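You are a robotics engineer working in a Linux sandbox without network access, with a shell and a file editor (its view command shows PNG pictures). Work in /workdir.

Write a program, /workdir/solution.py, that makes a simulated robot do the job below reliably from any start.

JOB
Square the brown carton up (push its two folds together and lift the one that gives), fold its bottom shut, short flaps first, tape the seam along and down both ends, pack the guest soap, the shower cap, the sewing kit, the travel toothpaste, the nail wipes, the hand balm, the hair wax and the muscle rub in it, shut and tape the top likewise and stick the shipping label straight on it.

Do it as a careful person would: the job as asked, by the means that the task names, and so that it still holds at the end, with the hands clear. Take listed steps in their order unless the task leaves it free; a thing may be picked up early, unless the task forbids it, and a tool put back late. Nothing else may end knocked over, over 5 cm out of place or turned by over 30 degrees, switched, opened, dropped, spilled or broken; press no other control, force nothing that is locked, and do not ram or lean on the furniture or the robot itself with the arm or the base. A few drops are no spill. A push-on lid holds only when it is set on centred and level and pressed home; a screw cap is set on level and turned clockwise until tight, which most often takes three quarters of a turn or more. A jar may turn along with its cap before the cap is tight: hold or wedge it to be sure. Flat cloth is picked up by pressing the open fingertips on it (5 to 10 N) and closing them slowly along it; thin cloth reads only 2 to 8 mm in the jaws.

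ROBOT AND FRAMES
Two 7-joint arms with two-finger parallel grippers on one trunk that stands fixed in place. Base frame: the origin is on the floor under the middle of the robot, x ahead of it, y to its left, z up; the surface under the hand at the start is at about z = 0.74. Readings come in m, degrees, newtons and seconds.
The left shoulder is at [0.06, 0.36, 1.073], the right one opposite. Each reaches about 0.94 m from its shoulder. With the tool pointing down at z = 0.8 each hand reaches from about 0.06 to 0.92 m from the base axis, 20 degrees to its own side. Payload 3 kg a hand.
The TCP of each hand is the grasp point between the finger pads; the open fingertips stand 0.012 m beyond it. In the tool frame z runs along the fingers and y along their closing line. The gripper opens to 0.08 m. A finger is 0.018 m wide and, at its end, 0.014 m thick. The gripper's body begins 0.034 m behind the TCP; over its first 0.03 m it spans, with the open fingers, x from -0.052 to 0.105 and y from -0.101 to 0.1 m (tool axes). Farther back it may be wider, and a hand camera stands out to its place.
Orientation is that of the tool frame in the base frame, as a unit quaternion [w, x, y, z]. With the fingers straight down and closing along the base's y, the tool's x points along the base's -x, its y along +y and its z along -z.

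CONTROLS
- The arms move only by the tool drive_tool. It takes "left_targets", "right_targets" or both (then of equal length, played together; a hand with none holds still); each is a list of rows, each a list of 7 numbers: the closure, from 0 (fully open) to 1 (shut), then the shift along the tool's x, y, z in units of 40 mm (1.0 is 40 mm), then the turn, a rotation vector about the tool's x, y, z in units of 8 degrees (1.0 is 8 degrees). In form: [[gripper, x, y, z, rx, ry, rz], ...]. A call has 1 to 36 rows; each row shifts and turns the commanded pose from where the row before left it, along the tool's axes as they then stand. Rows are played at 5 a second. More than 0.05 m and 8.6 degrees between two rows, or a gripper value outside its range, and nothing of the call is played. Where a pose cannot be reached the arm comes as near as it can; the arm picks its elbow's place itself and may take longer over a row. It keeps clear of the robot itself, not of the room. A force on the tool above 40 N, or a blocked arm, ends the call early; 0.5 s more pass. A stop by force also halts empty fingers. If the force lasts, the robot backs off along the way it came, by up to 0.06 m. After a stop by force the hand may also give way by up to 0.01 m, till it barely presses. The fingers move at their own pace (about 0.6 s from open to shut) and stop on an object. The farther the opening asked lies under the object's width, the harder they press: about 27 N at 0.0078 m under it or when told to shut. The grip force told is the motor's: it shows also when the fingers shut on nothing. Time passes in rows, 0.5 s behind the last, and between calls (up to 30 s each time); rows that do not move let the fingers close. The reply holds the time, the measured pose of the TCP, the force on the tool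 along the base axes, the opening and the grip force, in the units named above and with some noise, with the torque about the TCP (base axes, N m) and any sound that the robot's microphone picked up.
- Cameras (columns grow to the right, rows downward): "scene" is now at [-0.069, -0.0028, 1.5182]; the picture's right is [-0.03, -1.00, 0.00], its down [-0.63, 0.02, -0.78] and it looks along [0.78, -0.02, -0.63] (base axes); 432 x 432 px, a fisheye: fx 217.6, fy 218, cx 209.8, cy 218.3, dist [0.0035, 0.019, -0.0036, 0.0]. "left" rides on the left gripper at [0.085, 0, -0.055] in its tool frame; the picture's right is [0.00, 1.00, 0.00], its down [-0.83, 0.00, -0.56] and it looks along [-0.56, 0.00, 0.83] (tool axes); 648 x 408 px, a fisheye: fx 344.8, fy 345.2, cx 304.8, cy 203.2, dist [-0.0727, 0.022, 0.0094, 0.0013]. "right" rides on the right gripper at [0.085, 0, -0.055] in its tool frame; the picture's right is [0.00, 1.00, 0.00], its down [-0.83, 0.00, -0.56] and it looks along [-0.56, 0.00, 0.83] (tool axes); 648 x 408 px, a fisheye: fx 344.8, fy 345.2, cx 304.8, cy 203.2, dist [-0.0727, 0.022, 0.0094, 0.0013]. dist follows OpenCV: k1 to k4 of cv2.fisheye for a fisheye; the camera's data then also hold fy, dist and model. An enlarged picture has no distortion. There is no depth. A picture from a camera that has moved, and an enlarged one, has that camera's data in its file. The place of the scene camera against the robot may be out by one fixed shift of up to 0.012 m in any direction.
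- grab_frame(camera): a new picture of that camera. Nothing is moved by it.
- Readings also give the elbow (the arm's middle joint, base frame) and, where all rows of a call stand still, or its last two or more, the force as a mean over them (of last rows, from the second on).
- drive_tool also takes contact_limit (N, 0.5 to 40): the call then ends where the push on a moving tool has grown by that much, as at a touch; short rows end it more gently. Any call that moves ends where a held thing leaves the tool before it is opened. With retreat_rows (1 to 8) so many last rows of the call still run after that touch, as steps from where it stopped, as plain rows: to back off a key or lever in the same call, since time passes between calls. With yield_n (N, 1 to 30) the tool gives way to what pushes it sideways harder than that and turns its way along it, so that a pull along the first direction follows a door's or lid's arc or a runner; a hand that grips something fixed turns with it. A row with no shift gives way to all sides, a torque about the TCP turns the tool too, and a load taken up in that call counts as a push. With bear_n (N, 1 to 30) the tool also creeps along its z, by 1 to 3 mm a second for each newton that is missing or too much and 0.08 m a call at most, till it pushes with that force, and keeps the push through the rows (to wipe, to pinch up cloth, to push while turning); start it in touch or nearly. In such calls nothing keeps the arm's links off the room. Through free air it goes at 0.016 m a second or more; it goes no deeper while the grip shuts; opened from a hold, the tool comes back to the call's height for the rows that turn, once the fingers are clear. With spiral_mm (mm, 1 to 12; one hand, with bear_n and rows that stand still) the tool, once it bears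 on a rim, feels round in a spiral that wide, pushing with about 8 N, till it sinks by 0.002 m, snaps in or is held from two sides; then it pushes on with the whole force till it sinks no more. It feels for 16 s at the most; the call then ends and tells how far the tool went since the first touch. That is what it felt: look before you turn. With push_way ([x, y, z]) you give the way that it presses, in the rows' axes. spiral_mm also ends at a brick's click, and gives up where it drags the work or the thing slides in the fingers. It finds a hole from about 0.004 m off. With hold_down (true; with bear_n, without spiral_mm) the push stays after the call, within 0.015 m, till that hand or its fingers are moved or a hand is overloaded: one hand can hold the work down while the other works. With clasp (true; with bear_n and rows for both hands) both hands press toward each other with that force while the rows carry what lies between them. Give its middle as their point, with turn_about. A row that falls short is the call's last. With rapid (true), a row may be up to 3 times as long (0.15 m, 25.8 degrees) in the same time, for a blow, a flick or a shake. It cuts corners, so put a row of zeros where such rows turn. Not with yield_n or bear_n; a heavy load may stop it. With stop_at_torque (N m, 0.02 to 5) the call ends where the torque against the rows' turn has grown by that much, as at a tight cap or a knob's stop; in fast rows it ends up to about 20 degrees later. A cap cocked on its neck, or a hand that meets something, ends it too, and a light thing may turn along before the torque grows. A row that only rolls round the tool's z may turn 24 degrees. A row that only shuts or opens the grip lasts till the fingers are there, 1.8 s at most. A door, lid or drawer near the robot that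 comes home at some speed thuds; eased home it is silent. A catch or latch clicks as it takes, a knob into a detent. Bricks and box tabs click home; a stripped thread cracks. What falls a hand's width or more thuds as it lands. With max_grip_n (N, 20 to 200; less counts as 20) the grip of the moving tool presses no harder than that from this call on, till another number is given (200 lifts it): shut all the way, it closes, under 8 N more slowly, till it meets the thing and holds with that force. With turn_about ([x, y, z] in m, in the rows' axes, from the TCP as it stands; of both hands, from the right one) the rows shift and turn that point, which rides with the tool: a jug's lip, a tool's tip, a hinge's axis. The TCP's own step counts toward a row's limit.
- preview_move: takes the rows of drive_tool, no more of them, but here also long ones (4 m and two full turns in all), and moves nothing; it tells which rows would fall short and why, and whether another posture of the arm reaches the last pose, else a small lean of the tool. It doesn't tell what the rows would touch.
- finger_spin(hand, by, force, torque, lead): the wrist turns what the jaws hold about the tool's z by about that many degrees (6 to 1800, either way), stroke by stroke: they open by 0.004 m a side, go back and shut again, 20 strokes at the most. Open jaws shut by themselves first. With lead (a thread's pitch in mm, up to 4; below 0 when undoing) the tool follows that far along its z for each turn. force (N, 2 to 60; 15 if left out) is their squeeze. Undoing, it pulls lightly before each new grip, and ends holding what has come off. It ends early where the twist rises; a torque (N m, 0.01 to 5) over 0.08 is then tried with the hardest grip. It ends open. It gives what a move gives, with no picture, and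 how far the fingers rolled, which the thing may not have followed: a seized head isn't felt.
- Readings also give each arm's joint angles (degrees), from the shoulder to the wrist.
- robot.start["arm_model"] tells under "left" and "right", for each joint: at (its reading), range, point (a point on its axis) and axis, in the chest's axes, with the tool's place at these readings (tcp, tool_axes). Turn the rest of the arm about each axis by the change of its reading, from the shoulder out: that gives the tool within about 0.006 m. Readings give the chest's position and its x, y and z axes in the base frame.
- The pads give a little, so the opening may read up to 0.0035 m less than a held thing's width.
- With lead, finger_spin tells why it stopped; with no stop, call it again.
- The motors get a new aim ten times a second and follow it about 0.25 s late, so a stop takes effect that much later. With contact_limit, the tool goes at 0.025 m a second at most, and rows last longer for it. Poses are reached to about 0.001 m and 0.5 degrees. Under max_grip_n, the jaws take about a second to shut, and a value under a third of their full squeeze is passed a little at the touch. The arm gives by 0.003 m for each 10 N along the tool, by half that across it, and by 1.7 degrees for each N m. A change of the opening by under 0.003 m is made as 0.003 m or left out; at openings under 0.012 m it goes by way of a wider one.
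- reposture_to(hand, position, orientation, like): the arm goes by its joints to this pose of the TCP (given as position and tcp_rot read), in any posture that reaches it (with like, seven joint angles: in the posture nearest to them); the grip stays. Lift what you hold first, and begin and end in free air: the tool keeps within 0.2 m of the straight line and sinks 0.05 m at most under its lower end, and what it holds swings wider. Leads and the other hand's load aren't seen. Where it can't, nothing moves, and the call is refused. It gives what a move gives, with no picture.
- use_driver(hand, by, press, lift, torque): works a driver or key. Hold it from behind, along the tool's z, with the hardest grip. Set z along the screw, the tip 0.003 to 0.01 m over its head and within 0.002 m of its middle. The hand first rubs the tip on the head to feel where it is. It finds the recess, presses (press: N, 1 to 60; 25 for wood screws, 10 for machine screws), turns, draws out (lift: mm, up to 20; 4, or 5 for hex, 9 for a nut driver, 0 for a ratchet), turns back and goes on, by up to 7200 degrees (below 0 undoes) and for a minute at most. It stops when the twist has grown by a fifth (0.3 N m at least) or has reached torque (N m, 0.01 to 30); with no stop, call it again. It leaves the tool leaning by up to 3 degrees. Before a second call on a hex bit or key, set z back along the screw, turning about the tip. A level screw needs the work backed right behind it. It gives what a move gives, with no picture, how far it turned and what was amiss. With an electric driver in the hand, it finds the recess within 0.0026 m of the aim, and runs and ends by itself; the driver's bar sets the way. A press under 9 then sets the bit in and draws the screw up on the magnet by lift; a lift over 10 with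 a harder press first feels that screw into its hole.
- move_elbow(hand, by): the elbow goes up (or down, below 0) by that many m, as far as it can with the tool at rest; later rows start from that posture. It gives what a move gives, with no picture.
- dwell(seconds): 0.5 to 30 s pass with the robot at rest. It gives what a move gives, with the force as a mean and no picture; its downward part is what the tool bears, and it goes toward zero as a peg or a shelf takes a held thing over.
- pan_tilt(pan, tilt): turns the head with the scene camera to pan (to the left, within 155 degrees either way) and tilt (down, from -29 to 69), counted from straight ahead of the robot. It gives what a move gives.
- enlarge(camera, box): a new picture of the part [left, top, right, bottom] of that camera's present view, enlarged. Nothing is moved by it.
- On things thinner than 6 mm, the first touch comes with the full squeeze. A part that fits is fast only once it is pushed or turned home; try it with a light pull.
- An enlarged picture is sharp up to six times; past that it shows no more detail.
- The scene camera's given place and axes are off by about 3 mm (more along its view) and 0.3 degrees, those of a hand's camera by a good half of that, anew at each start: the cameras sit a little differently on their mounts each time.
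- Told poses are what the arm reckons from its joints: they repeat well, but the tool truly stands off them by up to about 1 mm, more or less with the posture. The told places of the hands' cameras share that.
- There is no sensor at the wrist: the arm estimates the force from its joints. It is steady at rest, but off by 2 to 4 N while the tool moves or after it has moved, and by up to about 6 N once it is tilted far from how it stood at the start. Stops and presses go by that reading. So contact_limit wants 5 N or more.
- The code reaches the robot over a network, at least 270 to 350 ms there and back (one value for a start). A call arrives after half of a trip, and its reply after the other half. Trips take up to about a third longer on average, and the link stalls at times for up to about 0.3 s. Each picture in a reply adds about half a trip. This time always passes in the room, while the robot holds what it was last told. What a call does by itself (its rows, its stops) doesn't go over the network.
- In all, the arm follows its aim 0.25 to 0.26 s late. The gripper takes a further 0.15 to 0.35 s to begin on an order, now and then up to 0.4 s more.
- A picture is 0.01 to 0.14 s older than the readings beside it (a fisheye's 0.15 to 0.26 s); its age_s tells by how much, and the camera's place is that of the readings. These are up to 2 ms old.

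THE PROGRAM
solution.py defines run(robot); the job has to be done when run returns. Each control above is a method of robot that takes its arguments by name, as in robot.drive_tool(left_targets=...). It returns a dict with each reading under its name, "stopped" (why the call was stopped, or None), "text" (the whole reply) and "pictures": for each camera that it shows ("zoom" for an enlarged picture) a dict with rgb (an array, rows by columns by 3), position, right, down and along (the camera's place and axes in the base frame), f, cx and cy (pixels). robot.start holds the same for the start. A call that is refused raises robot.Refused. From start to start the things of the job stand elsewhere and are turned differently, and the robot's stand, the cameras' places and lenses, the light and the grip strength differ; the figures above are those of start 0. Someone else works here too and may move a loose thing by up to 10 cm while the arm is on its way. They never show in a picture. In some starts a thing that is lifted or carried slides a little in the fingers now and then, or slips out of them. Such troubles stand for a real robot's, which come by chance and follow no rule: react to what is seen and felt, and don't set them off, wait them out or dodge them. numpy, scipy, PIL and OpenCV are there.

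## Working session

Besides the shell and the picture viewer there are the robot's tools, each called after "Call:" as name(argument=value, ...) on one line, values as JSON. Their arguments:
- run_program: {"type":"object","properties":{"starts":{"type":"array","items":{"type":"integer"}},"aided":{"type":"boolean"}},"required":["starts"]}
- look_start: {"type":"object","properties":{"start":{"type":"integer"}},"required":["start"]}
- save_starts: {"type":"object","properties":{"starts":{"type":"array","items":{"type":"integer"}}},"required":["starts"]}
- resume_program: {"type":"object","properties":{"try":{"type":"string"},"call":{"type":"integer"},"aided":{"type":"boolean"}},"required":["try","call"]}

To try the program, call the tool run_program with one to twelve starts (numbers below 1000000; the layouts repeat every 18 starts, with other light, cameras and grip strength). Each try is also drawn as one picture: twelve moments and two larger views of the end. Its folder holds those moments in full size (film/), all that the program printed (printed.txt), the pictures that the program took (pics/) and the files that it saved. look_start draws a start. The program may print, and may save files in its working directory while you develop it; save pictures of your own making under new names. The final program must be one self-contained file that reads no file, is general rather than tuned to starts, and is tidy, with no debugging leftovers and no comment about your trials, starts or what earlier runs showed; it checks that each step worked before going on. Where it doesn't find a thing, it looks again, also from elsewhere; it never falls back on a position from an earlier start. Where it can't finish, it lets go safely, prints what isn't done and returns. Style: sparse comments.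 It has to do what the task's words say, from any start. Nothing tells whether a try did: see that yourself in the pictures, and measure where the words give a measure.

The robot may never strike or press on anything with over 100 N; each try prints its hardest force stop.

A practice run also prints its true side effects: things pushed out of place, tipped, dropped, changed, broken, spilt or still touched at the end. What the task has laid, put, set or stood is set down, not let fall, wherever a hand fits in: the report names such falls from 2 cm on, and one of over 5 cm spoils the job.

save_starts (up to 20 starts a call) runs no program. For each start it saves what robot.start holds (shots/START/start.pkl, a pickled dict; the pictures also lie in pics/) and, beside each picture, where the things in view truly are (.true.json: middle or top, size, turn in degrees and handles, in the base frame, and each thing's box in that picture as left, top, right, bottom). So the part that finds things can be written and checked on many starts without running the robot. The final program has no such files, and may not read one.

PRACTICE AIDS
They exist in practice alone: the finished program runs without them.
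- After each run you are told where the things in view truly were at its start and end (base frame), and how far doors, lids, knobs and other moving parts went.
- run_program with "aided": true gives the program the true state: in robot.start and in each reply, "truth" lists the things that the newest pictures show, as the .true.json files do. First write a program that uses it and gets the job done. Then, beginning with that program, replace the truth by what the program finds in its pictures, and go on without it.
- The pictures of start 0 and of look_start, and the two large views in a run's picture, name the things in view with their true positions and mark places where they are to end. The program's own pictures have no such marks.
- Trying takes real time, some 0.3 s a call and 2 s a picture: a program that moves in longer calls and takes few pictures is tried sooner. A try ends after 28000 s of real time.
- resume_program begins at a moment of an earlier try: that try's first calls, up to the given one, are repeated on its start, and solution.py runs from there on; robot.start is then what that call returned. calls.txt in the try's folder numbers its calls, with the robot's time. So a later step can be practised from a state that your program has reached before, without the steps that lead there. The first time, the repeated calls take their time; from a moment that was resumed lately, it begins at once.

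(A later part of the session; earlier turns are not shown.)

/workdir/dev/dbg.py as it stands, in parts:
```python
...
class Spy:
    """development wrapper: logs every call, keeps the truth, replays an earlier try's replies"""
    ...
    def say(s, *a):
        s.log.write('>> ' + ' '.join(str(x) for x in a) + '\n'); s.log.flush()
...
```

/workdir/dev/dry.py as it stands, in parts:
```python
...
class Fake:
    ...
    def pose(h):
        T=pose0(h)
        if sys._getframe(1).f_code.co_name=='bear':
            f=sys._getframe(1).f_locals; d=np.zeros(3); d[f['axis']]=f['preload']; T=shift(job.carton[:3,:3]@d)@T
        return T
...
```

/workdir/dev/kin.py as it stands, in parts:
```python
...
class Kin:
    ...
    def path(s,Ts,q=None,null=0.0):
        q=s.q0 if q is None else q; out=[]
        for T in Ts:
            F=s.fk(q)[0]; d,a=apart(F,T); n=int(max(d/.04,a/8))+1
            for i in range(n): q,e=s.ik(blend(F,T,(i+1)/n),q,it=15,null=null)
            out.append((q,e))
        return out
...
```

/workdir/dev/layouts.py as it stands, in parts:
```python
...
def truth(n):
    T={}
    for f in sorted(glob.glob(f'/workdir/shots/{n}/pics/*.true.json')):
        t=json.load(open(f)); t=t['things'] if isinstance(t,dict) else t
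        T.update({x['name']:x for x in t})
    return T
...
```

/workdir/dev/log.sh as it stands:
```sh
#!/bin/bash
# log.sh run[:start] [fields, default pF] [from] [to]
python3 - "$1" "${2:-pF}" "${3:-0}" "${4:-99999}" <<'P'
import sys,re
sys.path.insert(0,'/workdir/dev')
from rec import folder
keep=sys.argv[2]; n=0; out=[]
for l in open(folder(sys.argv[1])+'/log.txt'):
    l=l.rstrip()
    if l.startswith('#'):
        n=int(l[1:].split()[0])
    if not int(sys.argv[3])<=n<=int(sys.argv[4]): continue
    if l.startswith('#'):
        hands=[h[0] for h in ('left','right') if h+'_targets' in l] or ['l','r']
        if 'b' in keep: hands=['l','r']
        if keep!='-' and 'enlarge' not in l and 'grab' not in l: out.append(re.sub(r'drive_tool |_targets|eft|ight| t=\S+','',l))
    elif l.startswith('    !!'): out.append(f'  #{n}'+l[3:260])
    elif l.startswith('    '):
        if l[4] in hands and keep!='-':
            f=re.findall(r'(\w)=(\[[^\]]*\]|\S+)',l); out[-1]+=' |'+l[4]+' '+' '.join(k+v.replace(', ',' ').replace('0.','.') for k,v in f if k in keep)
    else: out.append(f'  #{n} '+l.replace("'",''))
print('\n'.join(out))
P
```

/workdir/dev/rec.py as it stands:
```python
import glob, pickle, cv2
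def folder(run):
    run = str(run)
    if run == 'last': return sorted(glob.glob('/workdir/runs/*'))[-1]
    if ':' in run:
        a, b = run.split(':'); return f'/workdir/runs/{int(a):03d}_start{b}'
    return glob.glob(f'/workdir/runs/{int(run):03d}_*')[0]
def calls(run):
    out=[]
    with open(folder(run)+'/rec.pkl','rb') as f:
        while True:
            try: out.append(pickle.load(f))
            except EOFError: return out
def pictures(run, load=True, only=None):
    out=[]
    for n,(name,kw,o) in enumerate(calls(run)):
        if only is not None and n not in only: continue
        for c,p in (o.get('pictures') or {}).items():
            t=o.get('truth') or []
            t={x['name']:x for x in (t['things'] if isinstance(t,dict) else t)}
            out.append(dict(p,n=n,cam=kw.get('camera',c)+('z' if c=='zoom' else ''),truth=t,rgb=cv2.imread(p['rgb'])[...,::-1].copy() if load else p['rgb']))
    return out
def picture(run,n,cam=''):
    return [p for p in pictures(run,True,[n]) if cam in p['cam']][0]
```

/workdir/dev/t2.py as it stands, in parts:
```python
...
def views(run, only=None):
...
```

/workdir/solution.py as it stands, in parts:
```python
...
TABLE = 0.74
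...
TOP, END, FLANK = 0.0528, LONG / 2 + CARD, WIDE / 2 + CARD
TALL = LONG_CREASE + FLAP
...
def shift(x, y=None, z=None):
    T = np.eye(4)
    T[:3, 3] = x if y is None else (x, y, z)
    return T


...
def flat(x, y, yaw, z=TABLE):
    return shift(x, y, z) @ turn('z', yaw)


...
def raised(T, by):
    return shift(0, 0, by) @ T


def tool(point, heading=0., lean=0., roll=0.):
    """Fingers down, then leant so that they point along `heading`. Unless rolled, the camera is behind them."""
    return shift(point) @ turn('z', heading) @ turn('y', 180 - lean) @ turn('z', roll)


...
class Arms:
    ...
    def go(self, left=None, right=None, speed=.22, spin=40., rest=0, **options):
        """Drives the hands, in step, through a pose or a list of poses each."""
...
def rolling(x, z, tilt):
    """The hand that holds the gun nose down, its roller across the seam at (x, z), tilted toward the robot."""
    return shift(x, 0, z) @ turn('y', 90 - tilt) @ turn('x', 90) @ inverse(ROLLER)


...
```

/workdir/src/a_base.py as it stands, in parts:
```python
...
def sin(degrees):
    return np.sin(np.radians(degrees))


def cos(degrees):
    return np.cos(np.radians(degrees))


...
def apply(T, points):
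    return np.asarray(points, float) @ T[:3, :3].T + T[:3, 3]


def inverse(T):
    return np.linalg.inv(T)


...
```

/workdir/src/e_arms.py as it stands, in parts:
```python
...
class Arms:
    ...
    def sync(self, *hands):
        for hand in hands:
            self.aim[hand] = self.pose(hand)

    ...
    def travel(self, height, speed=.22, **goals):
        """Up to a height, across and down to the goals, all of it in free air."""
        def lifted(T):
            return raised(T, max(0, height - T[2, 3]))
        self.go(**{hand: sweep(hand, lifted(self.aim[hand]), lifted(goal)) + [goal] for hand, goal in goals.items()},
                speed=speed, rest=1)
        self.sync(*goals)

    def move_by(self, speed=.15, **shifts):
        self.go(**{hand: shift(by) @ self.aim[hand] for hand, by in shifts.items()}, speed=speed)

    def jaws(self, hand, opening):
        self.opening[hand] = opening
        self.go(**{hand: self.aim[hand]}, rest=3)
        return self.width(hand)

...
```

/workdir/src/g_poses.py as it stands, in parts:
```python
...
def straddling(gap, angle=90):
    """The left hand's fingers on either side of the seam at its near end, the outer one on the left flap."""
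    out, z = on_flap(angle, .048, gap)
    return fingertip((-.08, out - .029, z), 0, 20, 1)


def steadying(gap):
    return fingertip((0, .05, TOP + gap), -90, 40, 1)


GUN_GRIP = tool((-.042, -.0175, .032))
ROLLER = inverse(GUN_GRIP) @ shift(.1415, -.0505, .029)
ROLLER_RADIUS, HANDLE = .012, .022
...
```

```bash
cd /workdir && for s in 36 37 38 50; do echo $s $(grep -o "w=0.0[1-4][0-9]* g=[0-9.]*" runs/050_start$s/log.txt | awk -F'g=' '$2>5{print $2}' | sort -n | sed -n '1p;$p'); done; for d in runs/04[78]*; do echo -n "$(basename $d):$(grep -o 'g=[0-9.]*' $d/log.txt | cut -c3- | sort -n | tail -1) "; done; echo; ls runs/050_start50 runs/050_start50/film; dev/log.sh 50:38 pFMwg 106 133;  dev/log.sh 50:38 pFMwg 330 355
```

```text
36 27.3 28.7
37 19.2 20.3
38 20.3 21.9
50 22.1 23.8
047_start18:26.3 047_start19:15.6 047_start20:30.6 047_start21:33.3 048_start22:23.9 048_start23:30.6 048_start24:30.0 048_start25:21.6 048_start26:17.6 048_start27:24.9 048_start28:16.7 048_start29:19.1 048_start30:16.3 048_start31:26.8 048_start32:34.4 048_start33:29.7 
runs/050_start50:
calls.txt
film
film.png
log.txt
p
pics
printed.txt
rec.pkl
solution.py

runs/050_start50/film:
00_0s.png
01_25s.png
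02_67s.png
03_93s.png
04_122s.png
05_156s.png
06_221s.png
07_274s.png
08_341s.png
09_425s.png
10_587s.png
11_690s.png
#106 r=1 contact_limit=12 |r p[.6958 -.3705 .7722] F[-.4 -1.4 .9] M[.0 -.05 -.05] w.0554 g.1
#107 r=4 |r p[.696 -.3704 .7725] F[-.7 -1.2 1.3] M[.14 .11 -.01] w.022 g21.0
  #107 >> gun none
#108 r=9 |r p[.6585 -.3539 1.0156] F[-1.6 -1.1 -3.9] M[-.04 .31 -.03] w.022 g21.4
#109 r=21 |r p[.8161 -.0079 1.1531] F[-2.6 2.2 -3.2] M[-.46 -.13 -.47] w.022 g21.2
#110 r=6 |r p[.8169 -.0079 1.0372] F[-2.1 2.3 -2.3] M[-.52 .06 -.4] w.022 g21.2
#111 r=7 |r p[.7988 -.0078 1.0376] F[2.3 1.3 -3.0] M[-.32 -.56 -.54] w.0221 g21.3
#112 r=2 |r p[.7961 -.0078 1.0378] F[2.5 .4 -3.0] M[-.34 -.46 -.58] w.0223 g21.2
#113 r=2 |r p[.7936 -.0081 1.0377] F[2.0 -.2 -3.2] M[-.33 -.41 -.59] w.0226 g21.3
#114 r=2 |r p[.7921 -.0077 1.0379] F[2.1 .8 -3.5] M[-.23 -.53 -.63] w.0228 g2.5
#115 r=16 |r p[.7772 -.0058 1.1156] F[-.5 1.5 -2.1] M[-.49 -.14 -.32] w.022 g21.0
#116 r=4 |r p[.7705 -.0058 1.11] F[-3.3 .6 -2.8] M[-.33 -.02 -.41] w.022 g21.3
#117 r=2 |r p[.7702 -.0059 1.1067] F[-3.3 1.0 -2.0] M[-.57 .01 -.47] w.022 g21.0
#118 r=2 |r p[.7708 -.006 1.1037] F[-3.0 .8 -2.7] M[-.63 .04 -.41] w.022 g2.9
#119 r=2 |r p[.7705 -.0061 1.103] F[-2.6 .2 3.8] M[-.45 .14 -.46] w.022 g21.1
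#120 r=4 |r p[.7449 -.0042 1.1024] F[-1.6 1.2 3.6] M[-.02 .06 -.57] w.022 g21.9
#121 l=13 |l p[.6466 .0651 .9432] F[-4.2 -1.5 .6] M[.22 -.07 -.06] w.0499 g.1
#122 l=4 |l p[.6471 .0655 .9339] F[-6.8 .2 24.0] M[.09 .03 .19] w.05 g.3
#123 r=12 |r p[.6594 -.0056 1.1026] F[6.9 2.7 -1.1] M[-.04 -1.44 -.95] w.0304 g21.0
#124 r=15 |r p[.5407 .0001 1.1046] F[.1 1.1 3.9] M[-.24 -.63 -.37] w.0298 g21.1
#125 r=16 |r p[.3825 .0042 1.0368] F[-.9 1.7 -2.9] M[-.45 .06 -.09] w.022 g2.6
#126 r=3 |r p[.3727 .0049 1.0298] F[-2.1 1.3 -1.3] M[-.48 .04 -.2] w.022 g2.7
#127 r=13 |r p[.3763 .0045 .9653] F[-2.1 .5 -2.6] M[-.36 .17 -.26] w.022 g2.8
#128 r=14 |r p[.4069 .0039 1.0224] F[-2.8 1.8 -2.8] M[-.48 .2 -.33] w.022 g21.0
#129 r=5 |r p[.4213 .0039 1.0307] F[-6.2 1.8 -3.1] M[-.45 .43 -.34] w.022 g2.9
#130 r=3 |r p[.4228 .0039 1.0309] F[-8.8 2.4 -2.2] M[-.35 .52 -.21] w.022 g21.1
#131 r=3 |r p[.4242 .0046 1.0314] F[-1.3 1.6 -1.7] M[-.4 .63 -.33] w.0221 g2.8
#132 r=2 |r p[.387 .0041 1.0464] F[-.2 .7 -3.3] M[-.2 .19 -.01] w.0221 g2.8
#133 r=17 |r p[.6599 -.3546 1.0168] F[-1.2 -.3 -3.2] M[-.11 .25 -.15] w.022 g2.8
#330 r=1 contact_limit=12 |r p[.7023 -.3717 .7711] F[.5 -.6 2.2] M[-.07 -.02 .06] w.0549 g.0
#331 r=4 |r p[.7021 -.3713 .7712] F[.2 -.3 1.8] M[-.22 -.22 -.06] w.022 g2.8
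  #331 >> gun none
#332 r=8 |r p[.6596 -.3558 .9689] F[.6 -1.5 -4.2] M[.06 .32 -.13] w.022 g21.2
#333 r=21 |r p[.8167 -.0066 1.0788] F[-1.7 2.5 -1.8] M[-.37 -.09 -.29] w.022 g21.4
#334 r=6 |r p[.8179 -.0068 .9647] F[-1.2 1.0 -2.4] M[-.56 .01 -.08] w.022 g21.1
#335 r=6 |r p[.7991 -.0071 .9646] F[.1 2.2 -3.6] M[-.21 -.45 -.32] w.022 g21.1
#336 r=3 |r p[.795 -.0066 .9636] F[2.2 2.0 -3.4] M[-.25 -.73 -.32] w.0221 g21.1
#337 r=2 |r p[.7927 -.0065 .964] F[2.0 1.4 -2.4] M[-.2 -.68 -.3] w.0223 g2.9
#338 r=16 |r p[.7784 -.0059 1.0416] F[-2.1 1.3 -4.7] M[-.09 -.11 -.24] w.022 g21.1
#339 r=4 |r p[.7715 -.006 1.0371] F[-.8 1.9 -2.4] M[-.3 -.15 -.1] w.022 g21.0
#340 r=2 |r p[.7719 -.0056 1.0329] F[.1 1.7 -2.3] M[-.22 -.03 -.08] w.022 g21.1
#341 r=3 |r p[.7713 -.0059 1.0311] F[.0 1.0 4.5] M[.07 .22 -.28] w.022 g2.9
#342 r=4 |r p[.7469 -.0056 1.0305] F[-.1 2.3 2.4] M[.2 .0 -.24] w.022 g2.8
#343 l=13 |l p[.6466 .0628 .8682] F[-1.0 -1.7 -1.8] M[.1 .12 -.15] w.0585 g.0
#344 l=4 |l p[.6466 .0635 .8591] F[-9.3 -.1 28.2] M[.31 .15 -.15] w.0579 g.0
#345 r=12 |r p[.6581 -.0066 1.0323] F[3.2 -1.0 5.1] M[-.41 -.74 -.35] w.0271 g21.1
#346 r=15 |r p[.5421 -.0032 1.0327] F[-1.0 .5 3.5] M[-.3 .01 .02] w.022 g2.9
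#347 r=16 |r p[.3842 -.0017 .9664] F[-1.7 .4 -3.1] M[.01 .12 -.32] w.022 g21.4
#348 r=3 |r p[.3744 -.0013 .9583] F[-2.4 1.9 -3.4] M[-.14 .11 -.35] w.022 g21.3
#349 r=13 |r p[.3776 -.0014 .8929] F[-1.4 3.5 -2.5] M[-.35 .02 -.25] w.022 g2.9
#350 r=14 |r p[.4083 -.002 .9509] F[-1.9 .5 -4.1] M[-.14 .15 -.35] w.022 g2.9
#351 r=5 |r p[.424 -.0022 .9595] F[-2.1 1.9 -3.7] M[-.16 -.01 -.41] w.022 g21.5
#352 r=3 |r p[.4264 -.0024 .9592] F[-1.5 .8 -2.8] M[-.33 .0 -.29] w.022 g21.0
#353 r=3 |r p[.4281 -.0022 .9591] F[-2.5 2.2 -2.9] M[-.3 .15 -.41] w.022 g21.1
#354 r=2 |r p[.3882 -.0021 .9757] F[-1.2 1.7 -3.1] M[-.11 .06 -.31] w.022 g2.7
#355 r=17 |r p[.6603 -.3554 .971] F[1.0 .8 -2.8] M[-.36 .49 .03] w.022 g21.2
```

View /workdir/runs/050_start50/film.png

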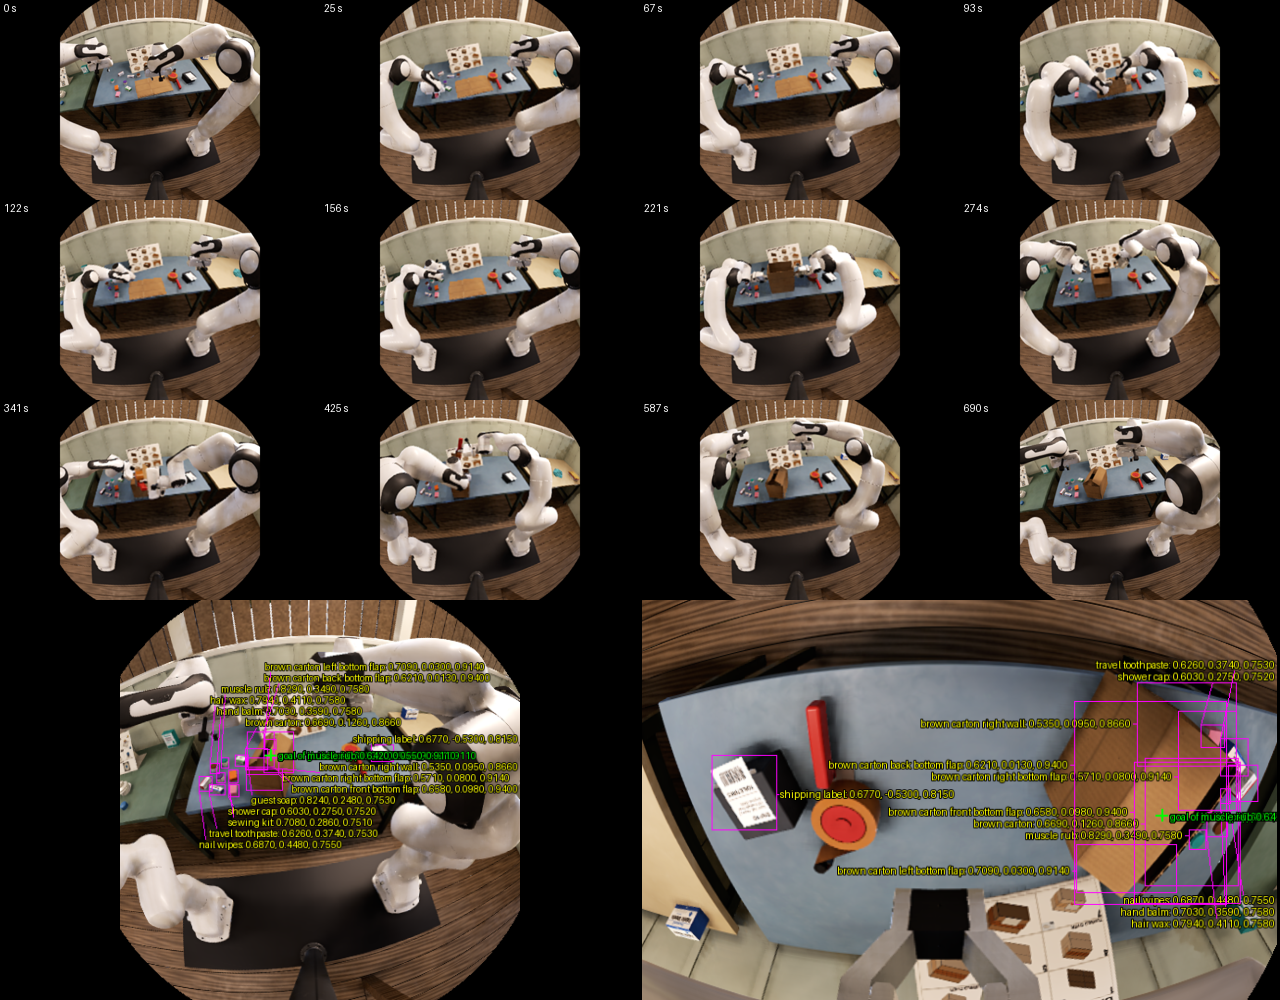

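```bash
cd /workdir && python3 - <<'E'
import sys; sys.path.insert(0,'dev')
from rec import *
import numpy as np
ims=[]
for run,n in (('50:50',135),('50:38',104)):
    p=picture(run,n); ims.append(cv2.resize(p['rgb'][20:330,170:470,::-1],None,fx=2,fy=2,interpolation=cv2.INTER_CUBIC))
cv2.imwrite('/tmp/a.png',np.hstack(ims))
E
dev/log.sh 50:38 pFMw 163 175; sed -i "s/.replace('0.','.')//" dev/log.sh; ls runs | tail -30 | tr '\n' ' '
```

```text
#163 r=21 |r p[.8128 -.0104 1.1536] F[-2.2 1.3 -3.2] M[-.22 -.03 -.41] w.022
#164 r=6 |r p[.8142 -.0099 1.0383] F[-2.0 -.2 -1.5] M[-.56 -.2 -.24] w.022
#165 r=6 |r p[.7953 -.0076 1.038] F[.4 1.3 -2.0] M[-.34 -.7 -.49] w.022
#166 r=16 |r p[.7821 -.0057 1.1153] F[-1.5 .3 -2.7] M[-.33 -.02 -.21] w.022
#167 r=4 |r p[.7748 -.0047 1.11] F[-1.3 1.5 -1.9] M[-.32 -.15 -.26] w.022
#168 r=2 |r p[.775 -.0047 1.1077] F[-1.4 1.7 2.1] M[-.32 -.09 -.35] w.022
  #168 !! heard: rip
#169 r=2 |r p[.7745 -.0048 1.1073] F[-1.0 1.9 7.7] M[-.35 -.02 -.4] w.022
#170 r=4 |r p[.7503 -.0021 1.1074] F[-.6 -.4 8.0] M[-.29 .06 -.42] w.022
  #170 !! heard: rip
#171 l=13 |l p[.6521 .0797 .9422] F[-1.1 -1.5 -1.4] M[.12 .06 -.12] w.0496
  #171 !! heard: rip
#172 l=4 |l p[.6522 .0791 .9335] F[-7.1 -.3 23.9] M[.06 .49 -.01] w.05
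#173 r=12 |r p[.6603 .0097 1.1093] F[-1.9 .4 8.8] M[-.18 .22 -.15] w.022
  #173 !! heard: rip
#174 r=15 |r p[.5471 .0229 1.1102] F[.3 .8 7.7] M[-.25 -.39 -.22] w.022
  #174 !! heard: snap
#175 r=16 |r p[.3899 .0401 1.0414] F[-3.7 .9 2.1] M[-.24 -.13 -.3] w.022
039_start35 040_start35 041_start35 042_start35 043_start35 044_start35 045_start35 046_start35 047_start18 047_start19 047_start20 047_start21 048_start22 048_start23 048_start24 048_start25 048_start26 048_start27 048_start28 048_start29 048_start30 048_start31 048_start32 048_start33 049_start36 049_start50 050_start36 050_start37 050_start38 050_start50 
```

View /tmp/a.png

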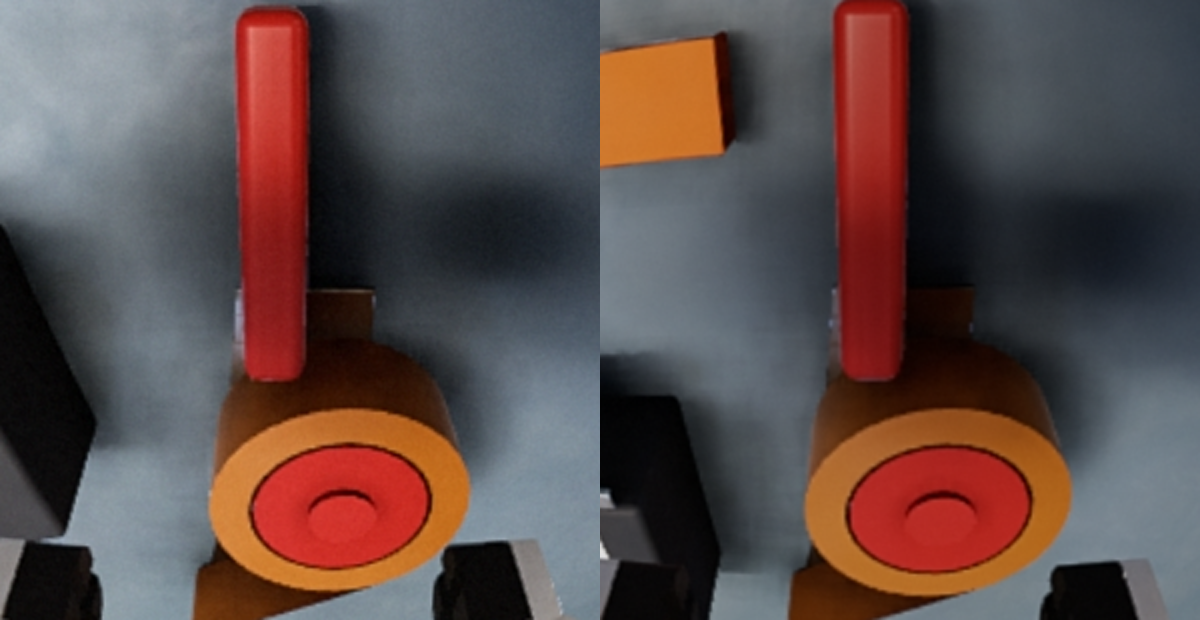

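```bash
cd /workdir && cat > dev/exp.sh <<'E'
#!/bin/bash
# exp.sh file : solution = src + Spy + an experiment that defines exp(r)
cd /workdir; cat src/*.py dev/dbg.py dev/$1 > solution.py
cat >> solution.py <<'P'

def run(robot):
    import traceback
    r = Spy(robot)
    try: exp(r)
    except Exception: r.say('CRASH', traceback.format_exc()[-900:])
P
python3 -m py_compile solution.py
E
chmod +x dev/exp.sh; cat > dev/x1.py <<'E'
def exp(r):
    a=Arms(r); a.opening['right']=0
    r.grab_frame(camera='right')
    a.go(right=raised(a.aim['right'],.1),speed=.15)
    r.grab_frame(camera='right')
    a.go(right=shift(.66,-.355,1.016)@tool((0,0,0)),speed=.15)
    carton=flat(.6455,.0005,-1.5,TABLE+TALL)
    above = carton @ rolling(END + .025, TOP + .05, 0)
    a.go(right=[shift(0, -.15, 0) @ above, above], rest=1)
    r.grab_frame(camera='right')
    r.enlarge(camera='scene',box=[150,80,290,220])
E
dev/exp.sh x1.py; sed -n 105,109p runs/050_start38/calls.txt | cut -c1-150
```

```text
105 235.7 s drive_tool
106 238.2 s drive_tool
107 240.4 s drive_tool
108 243.2 s drive_tool
109 249.1 s drive_tool
```

Call:
resume_program(try="050_start38", call=107, aided=true)

```text
start 38: the program ran to its end; ended at 253 s after 7 calls; force stops 0; side effects: parcel back bottom is still touched; parcel front bottom is still touched; parcel gun is still touched; picture: runs/051_start38/film.png
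truly, at the start (base frame, m): guest soap middle [0.647, 0.246, 0.753], turned -34.0 degrees; brown carton inside top [0.641, -0.004, 0.818], turned -102.0 degrees; shower cap middle [0.902, 0.102, 0.752], turned -12.0 degrees; sewing kit middle [0.846, -0.164, 0.751], turned -95.0 degrees; travel toothpaste middle [0.589, 0.382, 0.753], turned -54.0 degrees; nail wipes middle [0.843, 0.24, 0.755], turned 135.0 degrees; hand balm middle [0.568, 0.293, 0.758], turned -8.0 degrees; hair wax middle [0.806, 0.32, 0.758], turned -136.0 degrees; muscle rub middle [0.78, 0.158, 0.758], turned -116.0 degrees; shipping label middle [0.77, -0.518, 0.815], turned -89.0 degrees; brown carton back bottom flap middle [0.567, -0.142, 0.751], turned to 0.0 degrees (shut 90.0, open 0.0); brown carton back wall middle [0.654, -0.16, 0.751], turned to 178.0 degrees (shut 90.0, open 0.0); brown carton right bottom flap middle [0.563, -0.177, 0.744], turned to -0.0 degrees (shut 90.0, open 0.0); brown carton back top flap middle [0.741, -0.179, 0.751], turned to 0.0 degrees (shut 90.0, open 0.0); brown carton front bottom flap middle [0.598, 0.005, 0.742], turned to 0.0 degrees (shut 90.0, open 0.0); brown carton left bottom flap middle [0.609, 0.038, 0.748], turned to 0.0 degrees (shut 90.0, open 0.0)
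truly, at the end (base frame, m): brown carton middle [0.648, 0.077, 0.866], turned 179.0 degrees; guest soap middle [0.661, 0.288, 0.753], turned -30.0 degrees; brown carton inside top [0.647, 0.0, 0.911], turned 179.0 degrees; shower cap middle [0.81, 0.399, 0.752], turned 0.0 degrees; sewing kit middle [0.61, -0.45, 0.751], turned -90.0 degrees; travel toothpaste middle [0.589, 0.382, 0.753], turned -54.0 degrees; nail wipes middle [0.843, 0.24, 0.755], turned 135.0 degrees; hand balm middle [0.568, 0.293, 0.758], turned -8.0 degrees; hair wax middle [0.806, 0.32, 0.758], turned -136.0 degrees; muscle rub middle [0.812, 0.178, 0.758], turned -130.0 degrees; shipping label middle [0.77, -0.518, 0.815], turned -89.0 degrees; brown carton right bottom flap middle [0.57, 0.0, 0.913], turned to 90.0 degrees (shut 90.0, open 0.0); red tape gun middle [0.837, 0.005, 1.118], turned 88.0 degrees; brown carton right wall middle [0.532, 0.001, 0.866], turned to 87.6 degrees (shut 90.0, open 0.0); brown carton back bottom flap middle [0.64, -0.039, 0.917], turned to 90.3 degrees (shut 90.0, open 0.0); brown carton front bottom flap middle [0.647, 0.038, 0.917], turned to 90.3 degrees (shut 90.0, open 0.0)
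truly, parts that move: brown carton back bottom flap turns from 90 (shut) to 0 (open) degrees: 0 at the start, 0 to 90.3 on the way, 90.3 at the end; brown carton back wall turns from 90 (shut) to 0 (open) degrees: 178 at the start, 45 to 178 on the way, 92.4 at the end; brown carton right bottom flap turns from 90 (shut) to 0 (open) degrees: -0 at the start, -0 to 163.4 on the way, 90 at the end; brown carton back top flap turns from 90 (shut) to 0 (open) degrees: 0 at the start, 0 to 1.4 on the way, 1.4 at the end; brown carton front bottom flap turns from 90 (shut) to 0 (open) degrees: 0 at the start, -0.9 to 90.3 on the way, 90.3 at the end; brown carton left bottom flap turns from 90 (shut) to 0 (open) degrees: 0 at the start, 0 to 164 on the way, 90.1 at the end; brown carton front top flap turns from 90 (shut) to 0 (open) degrees: 0 at the start, 0 to 0.1 on the way, 0.1 at the end; brown carton left wall turns from 90 (shut) to 0 (open) degrees: 2 at the start, 2 to 135 on the way, 87.8 at the end
```

```bash
cd /workdir && python3 dev/show.py 51 2 600; dev/log.sh 51 pFMw; python3 - <<'E'
exec(open('/workdir/dev/t2.py').read())
for v in views('51'):
    t=v.truth['red tape gun']; print(v.n,t, apply(inverse(v.T),t['centre']), apply(inverse(GUN_GRIP),(0,0,.029)))
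E
```

```text
4
#2 r=4 |r p[0.6961 -0.3705 0.8724] F[-0.6 -1.8 -2.4] M[-0.17 0.24 -0.04] w0.022
#4 r=5 |r p[0.6616 -0.3547 1.0158] F[-1.3 -1.8 -4.1] M[-0.06 0.14 0.03] w0.022
#5 r=21 |r p[0.8194 -0.0085 1.1516] F[-1.7 1.1 -2.1] M[-0.53 0.03 -0.38] w0.022
1 {'name': 'red tape gun', 'centre': [0.732, -0.354, 0.769], 'size': [0.307, 0.125, 0.058], 'yaw': -2.0, 'tilt': 0, 'foot_top_z': [0.74, 0.798], 'handles': [[0.638, -0.369, 0.769]]} [-0.0352  0.0176  0.0039] [-0.042   0.0175  0.003 ]
3 {'name': 'red tape gun', 'centre': [0.731, -0.355, 0.862], 'size': [0.307, 0.125, 0.058], 'yaw': -2.0, 'tilt': 10, 'foot_top_z': [0.807, 0.918], 'handles': [[0.638, -0.369, 0.879]]} [-0.0344  0.0167  0.0103] [-0.042   0.0175  0.003 ]
6 {'name': 'red tape gun', 'centre': [0.837, 0.005, 1.118], 'size': [0.307, 0.125, 0.058], 'yaw': 88.0, 'tilt': 107, 'foot_top_z': [0.963, 1.273], 'handles': [[0.819, -0.022, 1.207]]} [-0.0337  0.0171  0.014 ] [-0.042   0.0175  0.003 ]
```

View /tmp/a.png

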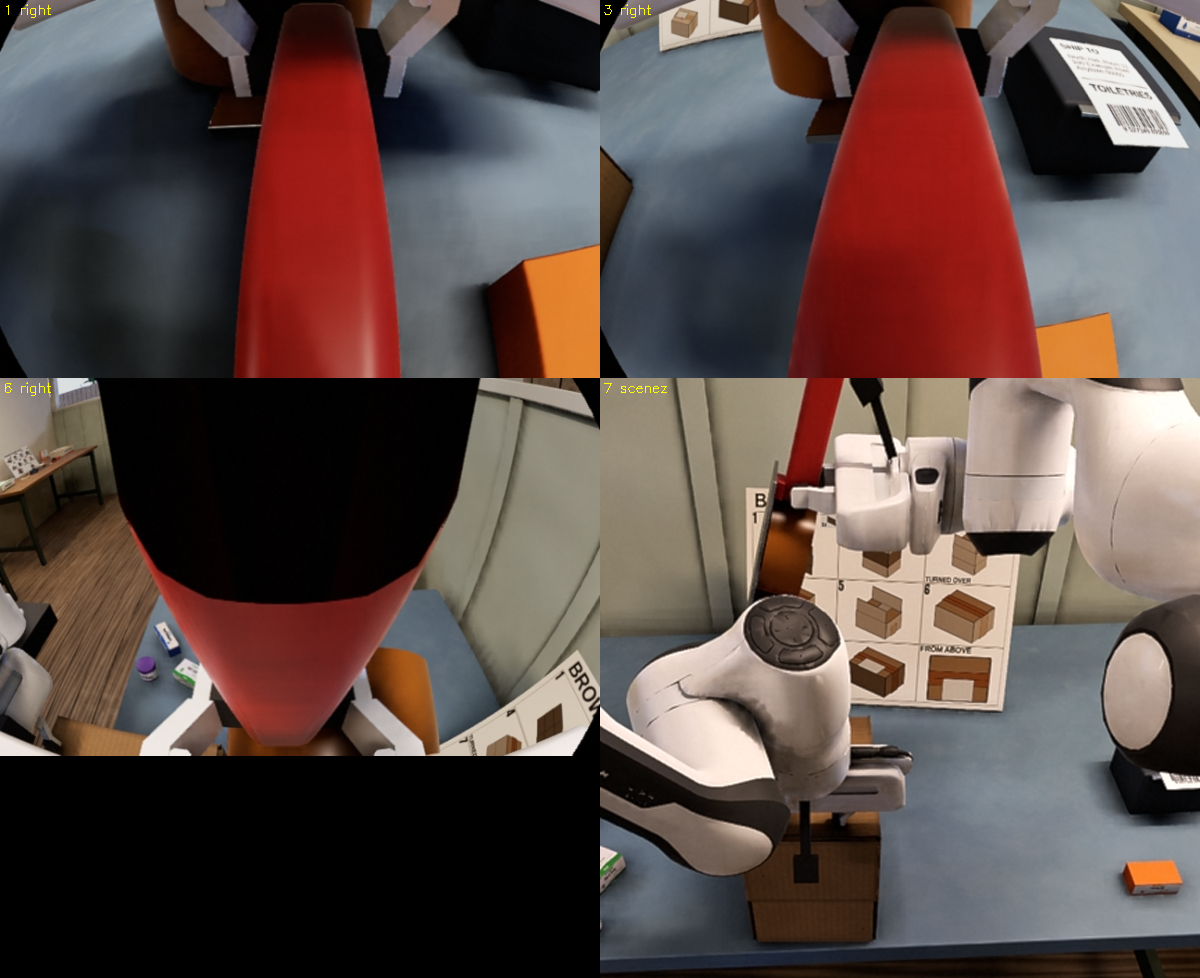

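```bash
cd /workdir && sed -i 's/^GUN_GRIP = tool((-.042, -.0175, .032))/GUN_GRIP = tool((-.042, -.0175, .032), 0, 16)/' src/g_poses.py && cat > dev/x2.py <<'E'
def exp(r):
    a=Arms(r); a.opening['right']=.055
    gun=flat(.732,-.354,-2)
    a.travel(0,right=raised(gun@GUN_GRIP,.04))
    a.go(right=gun@GUN_GRIP,contact_limit=12); a.jaws('right',0)
    def look():
        r.grab_frame(camera='right'); t=r.truth['red tape gun']; r.say('gun in hand',apply(inverse(a.pose('right')),t['centre']),apply(inverse(GUN_GRIP),(0,0,.029)),t['tilt'],t['yaw'])
    a.go(right=raised(a.aim['right'],.1),speed=.15); look()
    a.go(right=shift(.66,-.355,1.016)@tool((0,0,0),0,16),speed=.15)
    carton=flat(.648,.0005,-1,TABLE+TALL); R=ROLLER_RADIUS; tail=TOP-.065
    above = carton @ rolling(END + .025, TOP + .05, 0)
    a.go(right=[shift(0, -.15, 0) @ above, above], rest=1); a.sync('right'); look()
    def roll(*p,**k): a.go(right=[carton@rolling(*q) for q in p],**{'speed':.035,**k})
    def lag(): r.say('lag',(inverse(carton) @ (a.pose('right') - a.aim['right']) @ ROLLER)[:3, 3]*1e3)
    for pre in (.0,.002,.004,.006,.008):
        roll((END+.025,tail,0),speed=.1); a.said=''
        roll((END+R-pre,tail,0),speed=.02,rest=2); lag()
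        roll((END+R-pre,tail+.045,0),speed=.03); lag()
        if 'heard: rip' in a.said: break
        roll((END+.025,tail+.045,0),speed=.05)
    r.say('pre',pre)
    e=END
    roll((END + R - pre, TOP + R, 0), (END - .002, TOP + R + .001, 0), (END - .008, TOP + R + .001, 0), speed=.03)
    roll((END - .015, TOP + R - .004, 0),rest=1); lag()
    roll((END - .04, TOP + R - .004, 0)); look()
    a.opening['left']=.05
    a.go([carton @ straddling(.02), carton @ steadying(.02)])
    a.go(carton @ steadying(-.001), speed=.03)
    r_=R
    for x, tilt in ((0, 5), (.015 - END, 10)): roll((x, TOP + R - .004, tilt), speed=.04)
    roll(*[(.015 * (1 - share) - END, TOP + R - .004, 10 + 50 * share) for share in np.linspace(0, 1, 6)], speed=.08, spin=20)
    roll(*[(-END - (R - .002) * sin(angle), TOP + (R - .004) * cos(angle), 60) for angle in (0, 30, 60, 90)], speed=.03)
    roll((.005 - END - R, TOP - .015, 60), (.005 - END - R, tail, 60), speed=.03, rest=1); lag()
    roll((-.005 - END - R, tail, 60), (-.005 - END - R, TOP - .04, 55), (-END - R, TOP - .04, 45), spin=15); a.said=''
    for deeper in (.002, .004, .006):
        roll((deeper - END - R, TOP - .04, 40), spin=15, rest=2)
        if 'snap' in a.said: break
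    a.move_by(right=(-.04,0,.02)); look()
    a.go(right=shift(0,-.14,.06)@a.aim['right'])
    r.enlarge(camera='scene',box=[170,130,260,220])
E
dev/exp.sh x2.py
```

```text
(no output)
```

Call:
resume_program(try="050_start38", call=104, aided=true)

```text
start 38: the program ran to its end; ended at 303 s after 34 calls; force stops 1, the hardest at 46 N; side effects: parcel front bottom is still touched; parcel gun is still touched; picture: runs/052_start38/film.png
truly, at the start (base frame, m): guest soap middle [0.647, 0.246, 0.753], turned -34.0 degrees; brown carton inside top [0.641, -0.004, 0.818], turned -102.0 degrees; shower cap middle [0.902, 0.102, 0.752], turned -12.0 degrees; sewing kit middle [0.846, -0.164, 0.751], turned -95.0 degrees; travel toothpaste middle [0.589, 0.382, 0.753], turned -54.0 degrees; nail wipes middle [0.843, 0.24, 0.755], turned 135.0 degrees; hand balm middle [0.568, 0.293, 0.758], turned -8.0 degrees; hair wax middle [0.806, 0.32, 0.758], turned -136.0 degrees; muscle rub middle [0.78, 0.158, 0.758], turned -116.0 degrees; shipping label middle [0.77, -0.518, 0.815], turned -89.0 degrees; brown carton back bottom flap middle [0.567, -0.142, 0.751], turned to 0.0 degrees (shut 90.0, open 0.0); brown carton back wall middle [0.654, -0.16, 0.751], turned to 178.0 degrees (shut 90.0, open 0.0); brown carton right bottom flap middle [0.563, -0.177, 0.744], turned to -0.0 degrees (shut 90.0, open 0.0); brown carton back top flap middle [0.741, -0.179, 0.751], turned to 0.0 degrees (shut 90.0, open 0.0); brown carton front bottom flap middle [0.598, 0.005, 0.742], turned to 0.0 degrees (shut 90.0, open 0.0); brown carton left bottom flap middle [0.609, 0.038, 0.748], turned to 0.0 degrees (shut 90.0, open 0.0)
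truly, at the end (base frame, m): guest soap middle [0.661, 0.288, 0.753], turned -30.0 degrees; brown carton inside top [0.657, 0.005, 0.911], turned 174.0 degrees; shower cap middle [0.81, 0.399, 0.752], turned 0.0 degrees; sewing kit middle [0.61, -0.45, 0.751], turned -90.0 degrees; travel toothpaste middle [0.589, 0.382, 0.753], turned -54.0 degrees; nail wipes middle [0.843, 0.24, 0.755], turned 135.0 degrees; hand balm middle [0.568, 0.293, 0.758], turned -8.0 degrees; hair wax middle [0.806, 0.32, 0.758], turned -136.0 degrees; muscle rub middle [0.812, 0.178, 0.758], turned -130.0 degrees; shipping label middle [0.77, -0.518, 0.815], turned -89.0 degrees; brown carton front bottom flap middle [0.661, 0.043, 0.917], turned to 90.3 degrees (shut 90.0, open 0.0); red tape gun middle [0.771, -0.001, 1.072], turned 100.0 degrees; brown carton right bottom flap middle [0.58, 0.012, 0.913], turned to 90.0 degrees (shut 90.0, open 0.0); brown carton back bottom flap middle [0.647, -0.033, 0.917], turned to 90.3 degrees (shut 90.0, open 0.0); brown carton left bottom flap middle [0.727, -0.001, 0.913], turned to 90.1 degrees (shut 90.0, open 0.0); brown carton right wall middle [0.543, 0.017, 0.866], turned to 87.5 degrees (shut 90.0, open 0.0)
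truly, parts that move: brown carton back bottom flap turns from 90 (shut) to 0 (open) degrees: 0 at the start, 0 to 90.3 on the way, 90.3 at the end; brown carton back wall turns from 90 (shut) to 0 (open) degrees: 178 at the start, 45 to 178 on the way, 92.4 at the end; brown carton right bottom flap turns from 90 (shut) to 0 (open) degrees: -0 at the start, -0 to 163.4 on the way, 90 at the end; brown carton back top flap turns from 90 (shut) to 0 (open) degrees: 0 at the start, 0 to 1.4 on the way, 1.4 at the end; brown carton front bottom flap turns from 90 (shut) to 0 (open) degrees: 0 at the start, -0.9 to 90.3 on the way, 90.3 at the end; brown carton left bottom flap turns from 90 (shut) to 0 (open) degrees: 0 at the start, 0 to 164 on the way, 90.1 at the end; brown carton front top flap turns from 90 (shut) to 0 (open) degrees: 0 at the start, 0 to 0.1 on the way, 0.1 at the end; brown carton left wall turns from 90 (shut) to 0 (open) degrees: 2 at the start, 2 to 135 on the way, 87.5 at the end
```

```bash
cd /workdir && dev/log.sh last FMw
```

```text
#1 r=4 |r F[-0.9 0.5 0.7] M[-0.26 0.03 0.02] w0.0554
#2 r=1 contact_limit=12 |r F[-0.7 -1.0 1.5] M[-0.09 -0.11 -0.01] w0.0554
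#3 r=4 |r F[-1.7 -0.7 0.9] M[-0.14 -0.38 0.05] w0.022
#4 r=4 |r F[-1.8 -0.4 -3.8] M[-0.25 0.18 -0.01] w0.022
  #5 >> gun in hand [-0.0389  0.0165  0.0173] [-0.0395  0.0175  0.0145] 4 -2.0
#6 r=5 |r F[-1.2 -0.2 -3.6] M[-0.06 0.15 0.08] w0.022
#7 r=21 |r F[-1.9 0.4 -2.2] M[-0.26 0.09 -0.26] w0.022
  #8 >> gun in hand [-0.0396  0.0174  0.0162] [-0.0395  0.0175  0.0145] 94 87.0
#9 r=6 |r F[-1.6 1.7 -3.0] M[-0.3 -0.05 -0.33] w0.022
#10 r=6 |r F[-2.0 1.2 -2.8] M[-0.22 0.09 -0.14] w0.022
  #10 >> lag [-1.5908  0.4114  0.2176]
#11 r=8 |r F[-2.5 3.0 -3.7] M[-0.34 0.08 -0.47] w0.022
  #11 >> lag [0.1477 0.0256 0.2366]
#12 r=2 |r F[-3.0 1.7 -2.9] M[-0.44 0.09 -0.33] w0.022
#13 r=3 |r F[-1.7 2.0 -1.9] M[-0.43 -0.05 -0.27] w0.022
#14 r=6 |r F[-1.1 1.0 -2.6] M[-0.09 0.06 -0.17] w0.022
  #14 >> lag [-0.7083  0.2706 -0.3324]
#15 r=8 |r F[-1.7 0.6 -4.4] M[-0.38 -0.1 -0.33] w0.022
  #15 >> lag [-0.4765 -0.3724 -0.1072]
#16 r=2 |r F[-2.7 2.8 -2.8] M[-0.5 -0.23 -0.34] w0.022
#17 r=3 |r F[-2.7 0.7 -2.0] M[-0.34 -0.14 -0.3] w0.022
#18 r=7 |r F[0.0 1.8 -2.6] M[-0.47 -0.2 -0.33] w0.022
  #18 >> lag [ 0.6957 -0.4292 -0.0115]
#19 r=8 |r F[-0.8 1.5 -3.5] M[-0.25 -0.36 -0.45] w0.022
  #19 >> lag [ 0.754  -0.9335 -0.0812]
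#20 r=2 |r F[-2.2 3.1 -1.4] M[-0.6 -0.13 -0.24] w0.022
#21 r=3 |r F[-3.5 1.9 -3.3] M[-0.27 -0.07 -0.41] w0.022
#22 r=7 |r F[0.9 1.8 -2.8] M[-0.26 -0.42 -0.29] w0.022
  #22 >> lag [ 2.2118 -1.2916  0.067 ]
#23 r=8 |r F[0.2 0.3 -1.2] M[-0.37 -0.5 -0.4] w0.022
  #23 >> lag [ 1.8949 -1.1403 -0.2403]
#24 r=2 |r F[-3.3 1.8 -2.6] M[-0.43 -0.22 -0.53] w0.022
#25 r=3 |r F[-3.0 1.0 -2.5] M[-0.58 -0.1 -0.25] w0.022
#26 r=8 |r F[2.4 2.5 -1.9] M[-0.45 -0.59 -0.12] w0.022
  #26 >> lag [ 3.8569 -1.3972  0.3286]
#27 r=8 |r F[0.6 0.4 -3.8] M[-0.09 -0.78 -0.48] w0.022
  #27 >> lag [ 3.3703 -2.6339  0.1168]
#28 r=3 |r F[-3.4 1.4 -2.3] M[-0.47 -0.24 -0.3] w0.022
  #28 >> pre 0.008
#29 r=10 |r F[-0.9 1.9 -1.5] M[-0.43 0.01 -0.06] w0.022
#30 r=3 |r F[-0.2 0.4 6.5] M[-0.4 0.01 -0.07] w0.022
  #30 !! heard: rip
  #30 >> lag [-0.6453 -0.5558  4.8072]
#31 r=4 |r F[-0.2 2.5 7.2] M[-0.5 0.05 -0.14] w0.022
  #31 !! heard: rip
  #32 >> gun in hand [-0.0396  0.0169  0.0169] [-0.0395  0.0175  0.0145] 94 93.0
#33 l=13 |l F[-2.0 -1.8 2.5] M[0.08 0.04 -0.08] w0.0497
  #33 !! heard: rip
#34 l=4 |l F[-1.0 -2.3 5.3] M[0.06 0.18 -0.13] w0.05
  #34 !! stopped in row 4 (left hand): the force on the tool passed its limit at 46 N (the readings are from after the stop); the commanded pose is now the measured one
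  #34 >> CRASH Traceback (most recent call last):
  #34   File "solution.py", line 1471, in run
  #34   File "solution.py", line 1454, in exp
  #34   File "solution.py", line 538, in go
  #34 <run_path>.Trouble: stopped in row 4 (left hand): the force on the tool passed its limit at 46 N (the readings are from after the stop); the commanded pose is now the measured one
  #34 
```

```bash
cd /workdir && for d in runs/0[0-4]*; do [ -f $d/log.txt ] && echo -n "$(basename $d):$(grep -o 'w=0.02[0-9]* g=[0-9.]*' $d/log.txt | cut -d= -f3 | sort -n | tail -1) "; done | cut -c1-900; echo; grep -l max_grip runs/*/log.txt; grep -h -m3 -B2 "g=4[0-9]" runs/00*/log.txt | cut -c1-220 | head
```

```text
007_start17: 008_start17: 009_start17:44.6 010_start17: 011_start17: 012_start17: 013_start17: 014_start17: 015_start17: 016_start17: 017_start17: 018_start17: 019_start35: 020_start35: 021_start35: 022_start35: 023_start35: 024_start35: 025_start35: 026_start35:35.4 027_start35:35.6 028_start35:35.7 029_start35:35.7 030_start35:35.7 031_start35:35.7 032_start35:35.7 033_start35:35.7 034_start35:35.7 035_start35:35.7 036_start35:35.7 037_start35:35.7 038_start35:35.7 039_start35:35.7 040_start35:35.7 041_start35:35.7 042_start35:35.7 043_start35:35.7 044_start35:35.7 045_start35:35.7 046_start35:35.7 047_start18: 047_start19: 047_start20: 047_start21: 048_start22: 048_start23: 048_start24: 048_start25: 048_start26: 048_start27: 048_start28: 048_start29: 048_start30: 048_start31: 048_start32: 048_start33: 049_start36:28.3 049_start50: 

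#4 t=9.3 drive_tool right_targets=4
    l p=[0.7011, 0.1206, 0.7628] z=[-0.0, -0.42, -0.91] F=[-1.2, 1.3, 11.7] M=[0.13, 0.27, 0.15] w=0.08 g=0.0 q=[1.7, 49.7, 17.7, 97.3, 21.8, 30.5, -95.8]
    r p=[0.6777, -0.3404, 0.7717] z=[0.0, 0.0, -1.0] F=[-1.9, 0.7, 0.6] M=[0.01, -0.29, 0.06] w=0.022 g=44.4 q=[4.3, 39.0, -2.4, 110.3, 3.2, 30.6, -2.4]
--
#6 t=13.8 drive_tool right_targets=14
    l p=[0.7012, 0.1206, 0.7628] z=[-0.0, -0.42, -0.91] F=[-1.5, 1.3, 11.7] M=[0.13, 0.29, 0.14] w=0.08 g=0.1 q=[1.7, 49.7, 17.7, 97.3, 21.8, 30.5, -95.8]
    r p=[0.6776, -0.3402, 0.9712] z=[0.0, -0.0, -1.0] F=[-0.5, 1.0, -5.7] M=[-0.24, 0.18, -0.05] w=0.022 g=44.6 q=[5.0, 17.9, -3.4, 109.9, 1.2, 52.0, -0.9]
--
#8 t=18.8 drive_tool right_targets=17
    l p=[0.7013, 0.1206, 0.7628] z=[-0.0, -0.42, -0.91] F=[-0.7, 1.0, 11.3] M=[0.14, 0.29, 0.12] w=0.08 g=0.2 q=[1.7, 49.7, 17.7, 97.3, 21.7, 30.5, -95.8]
```

```bash
cd /workdir && tail -3 runs/052_start38/calls.txt; sed -i 's/^GUN_GRIP = tool((-.042, -.0175, .032), 0, 16)/GUN_GRIP = tool((-.042, -.0175, .032), 0, 19)/' src/g_poses.py && python3 - <<'E'
s=open('/workdir/dev/x2.py').read()
s=s.replace("for pre in (.0,.002,.004,.006,.008):","for pre in (.009,.011,.013,.016,.02,.025,.03):")
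s=s.replace("a.go(right=gun@GUN_GRIP,contact_limit=12); a.jaws('right',0)","a.go(right=gun@GUN_GRIP,contact_limit=12); a.jaws('right',0); a.go(right=a.aim['right'],rest=3,max_grip_n=100)")
s=s.replace("roll((END+R-pre,tail+.045,0),speed=.03); lag()","roll((END+R-pre,tail+.02,0),speed=.03); lag()").replace("roll((END+.025,tail+.045,0),speed=.05)","roll((END+.025,tail+.02,0),speed=.05)")
s=s.replace("    e=END\n","    pre=.004; roll((END+R-pre,tail+.03,0),speed=.03)\n")
s=s.replace("a.go(carton @ steadying(-.001), speed=.03)","[a.go(carton @ steadying(g), speed=.02,rest=1) for g in (.012,.008,.005,.003)]")
open('/workdir/dev/x2.py','w').write(s)
E
dev/exp.sh x2.py
```

```text
136 296.9 s grab_frame
137 300.6 s drive_tool
138 302.6 s drive_tool
```

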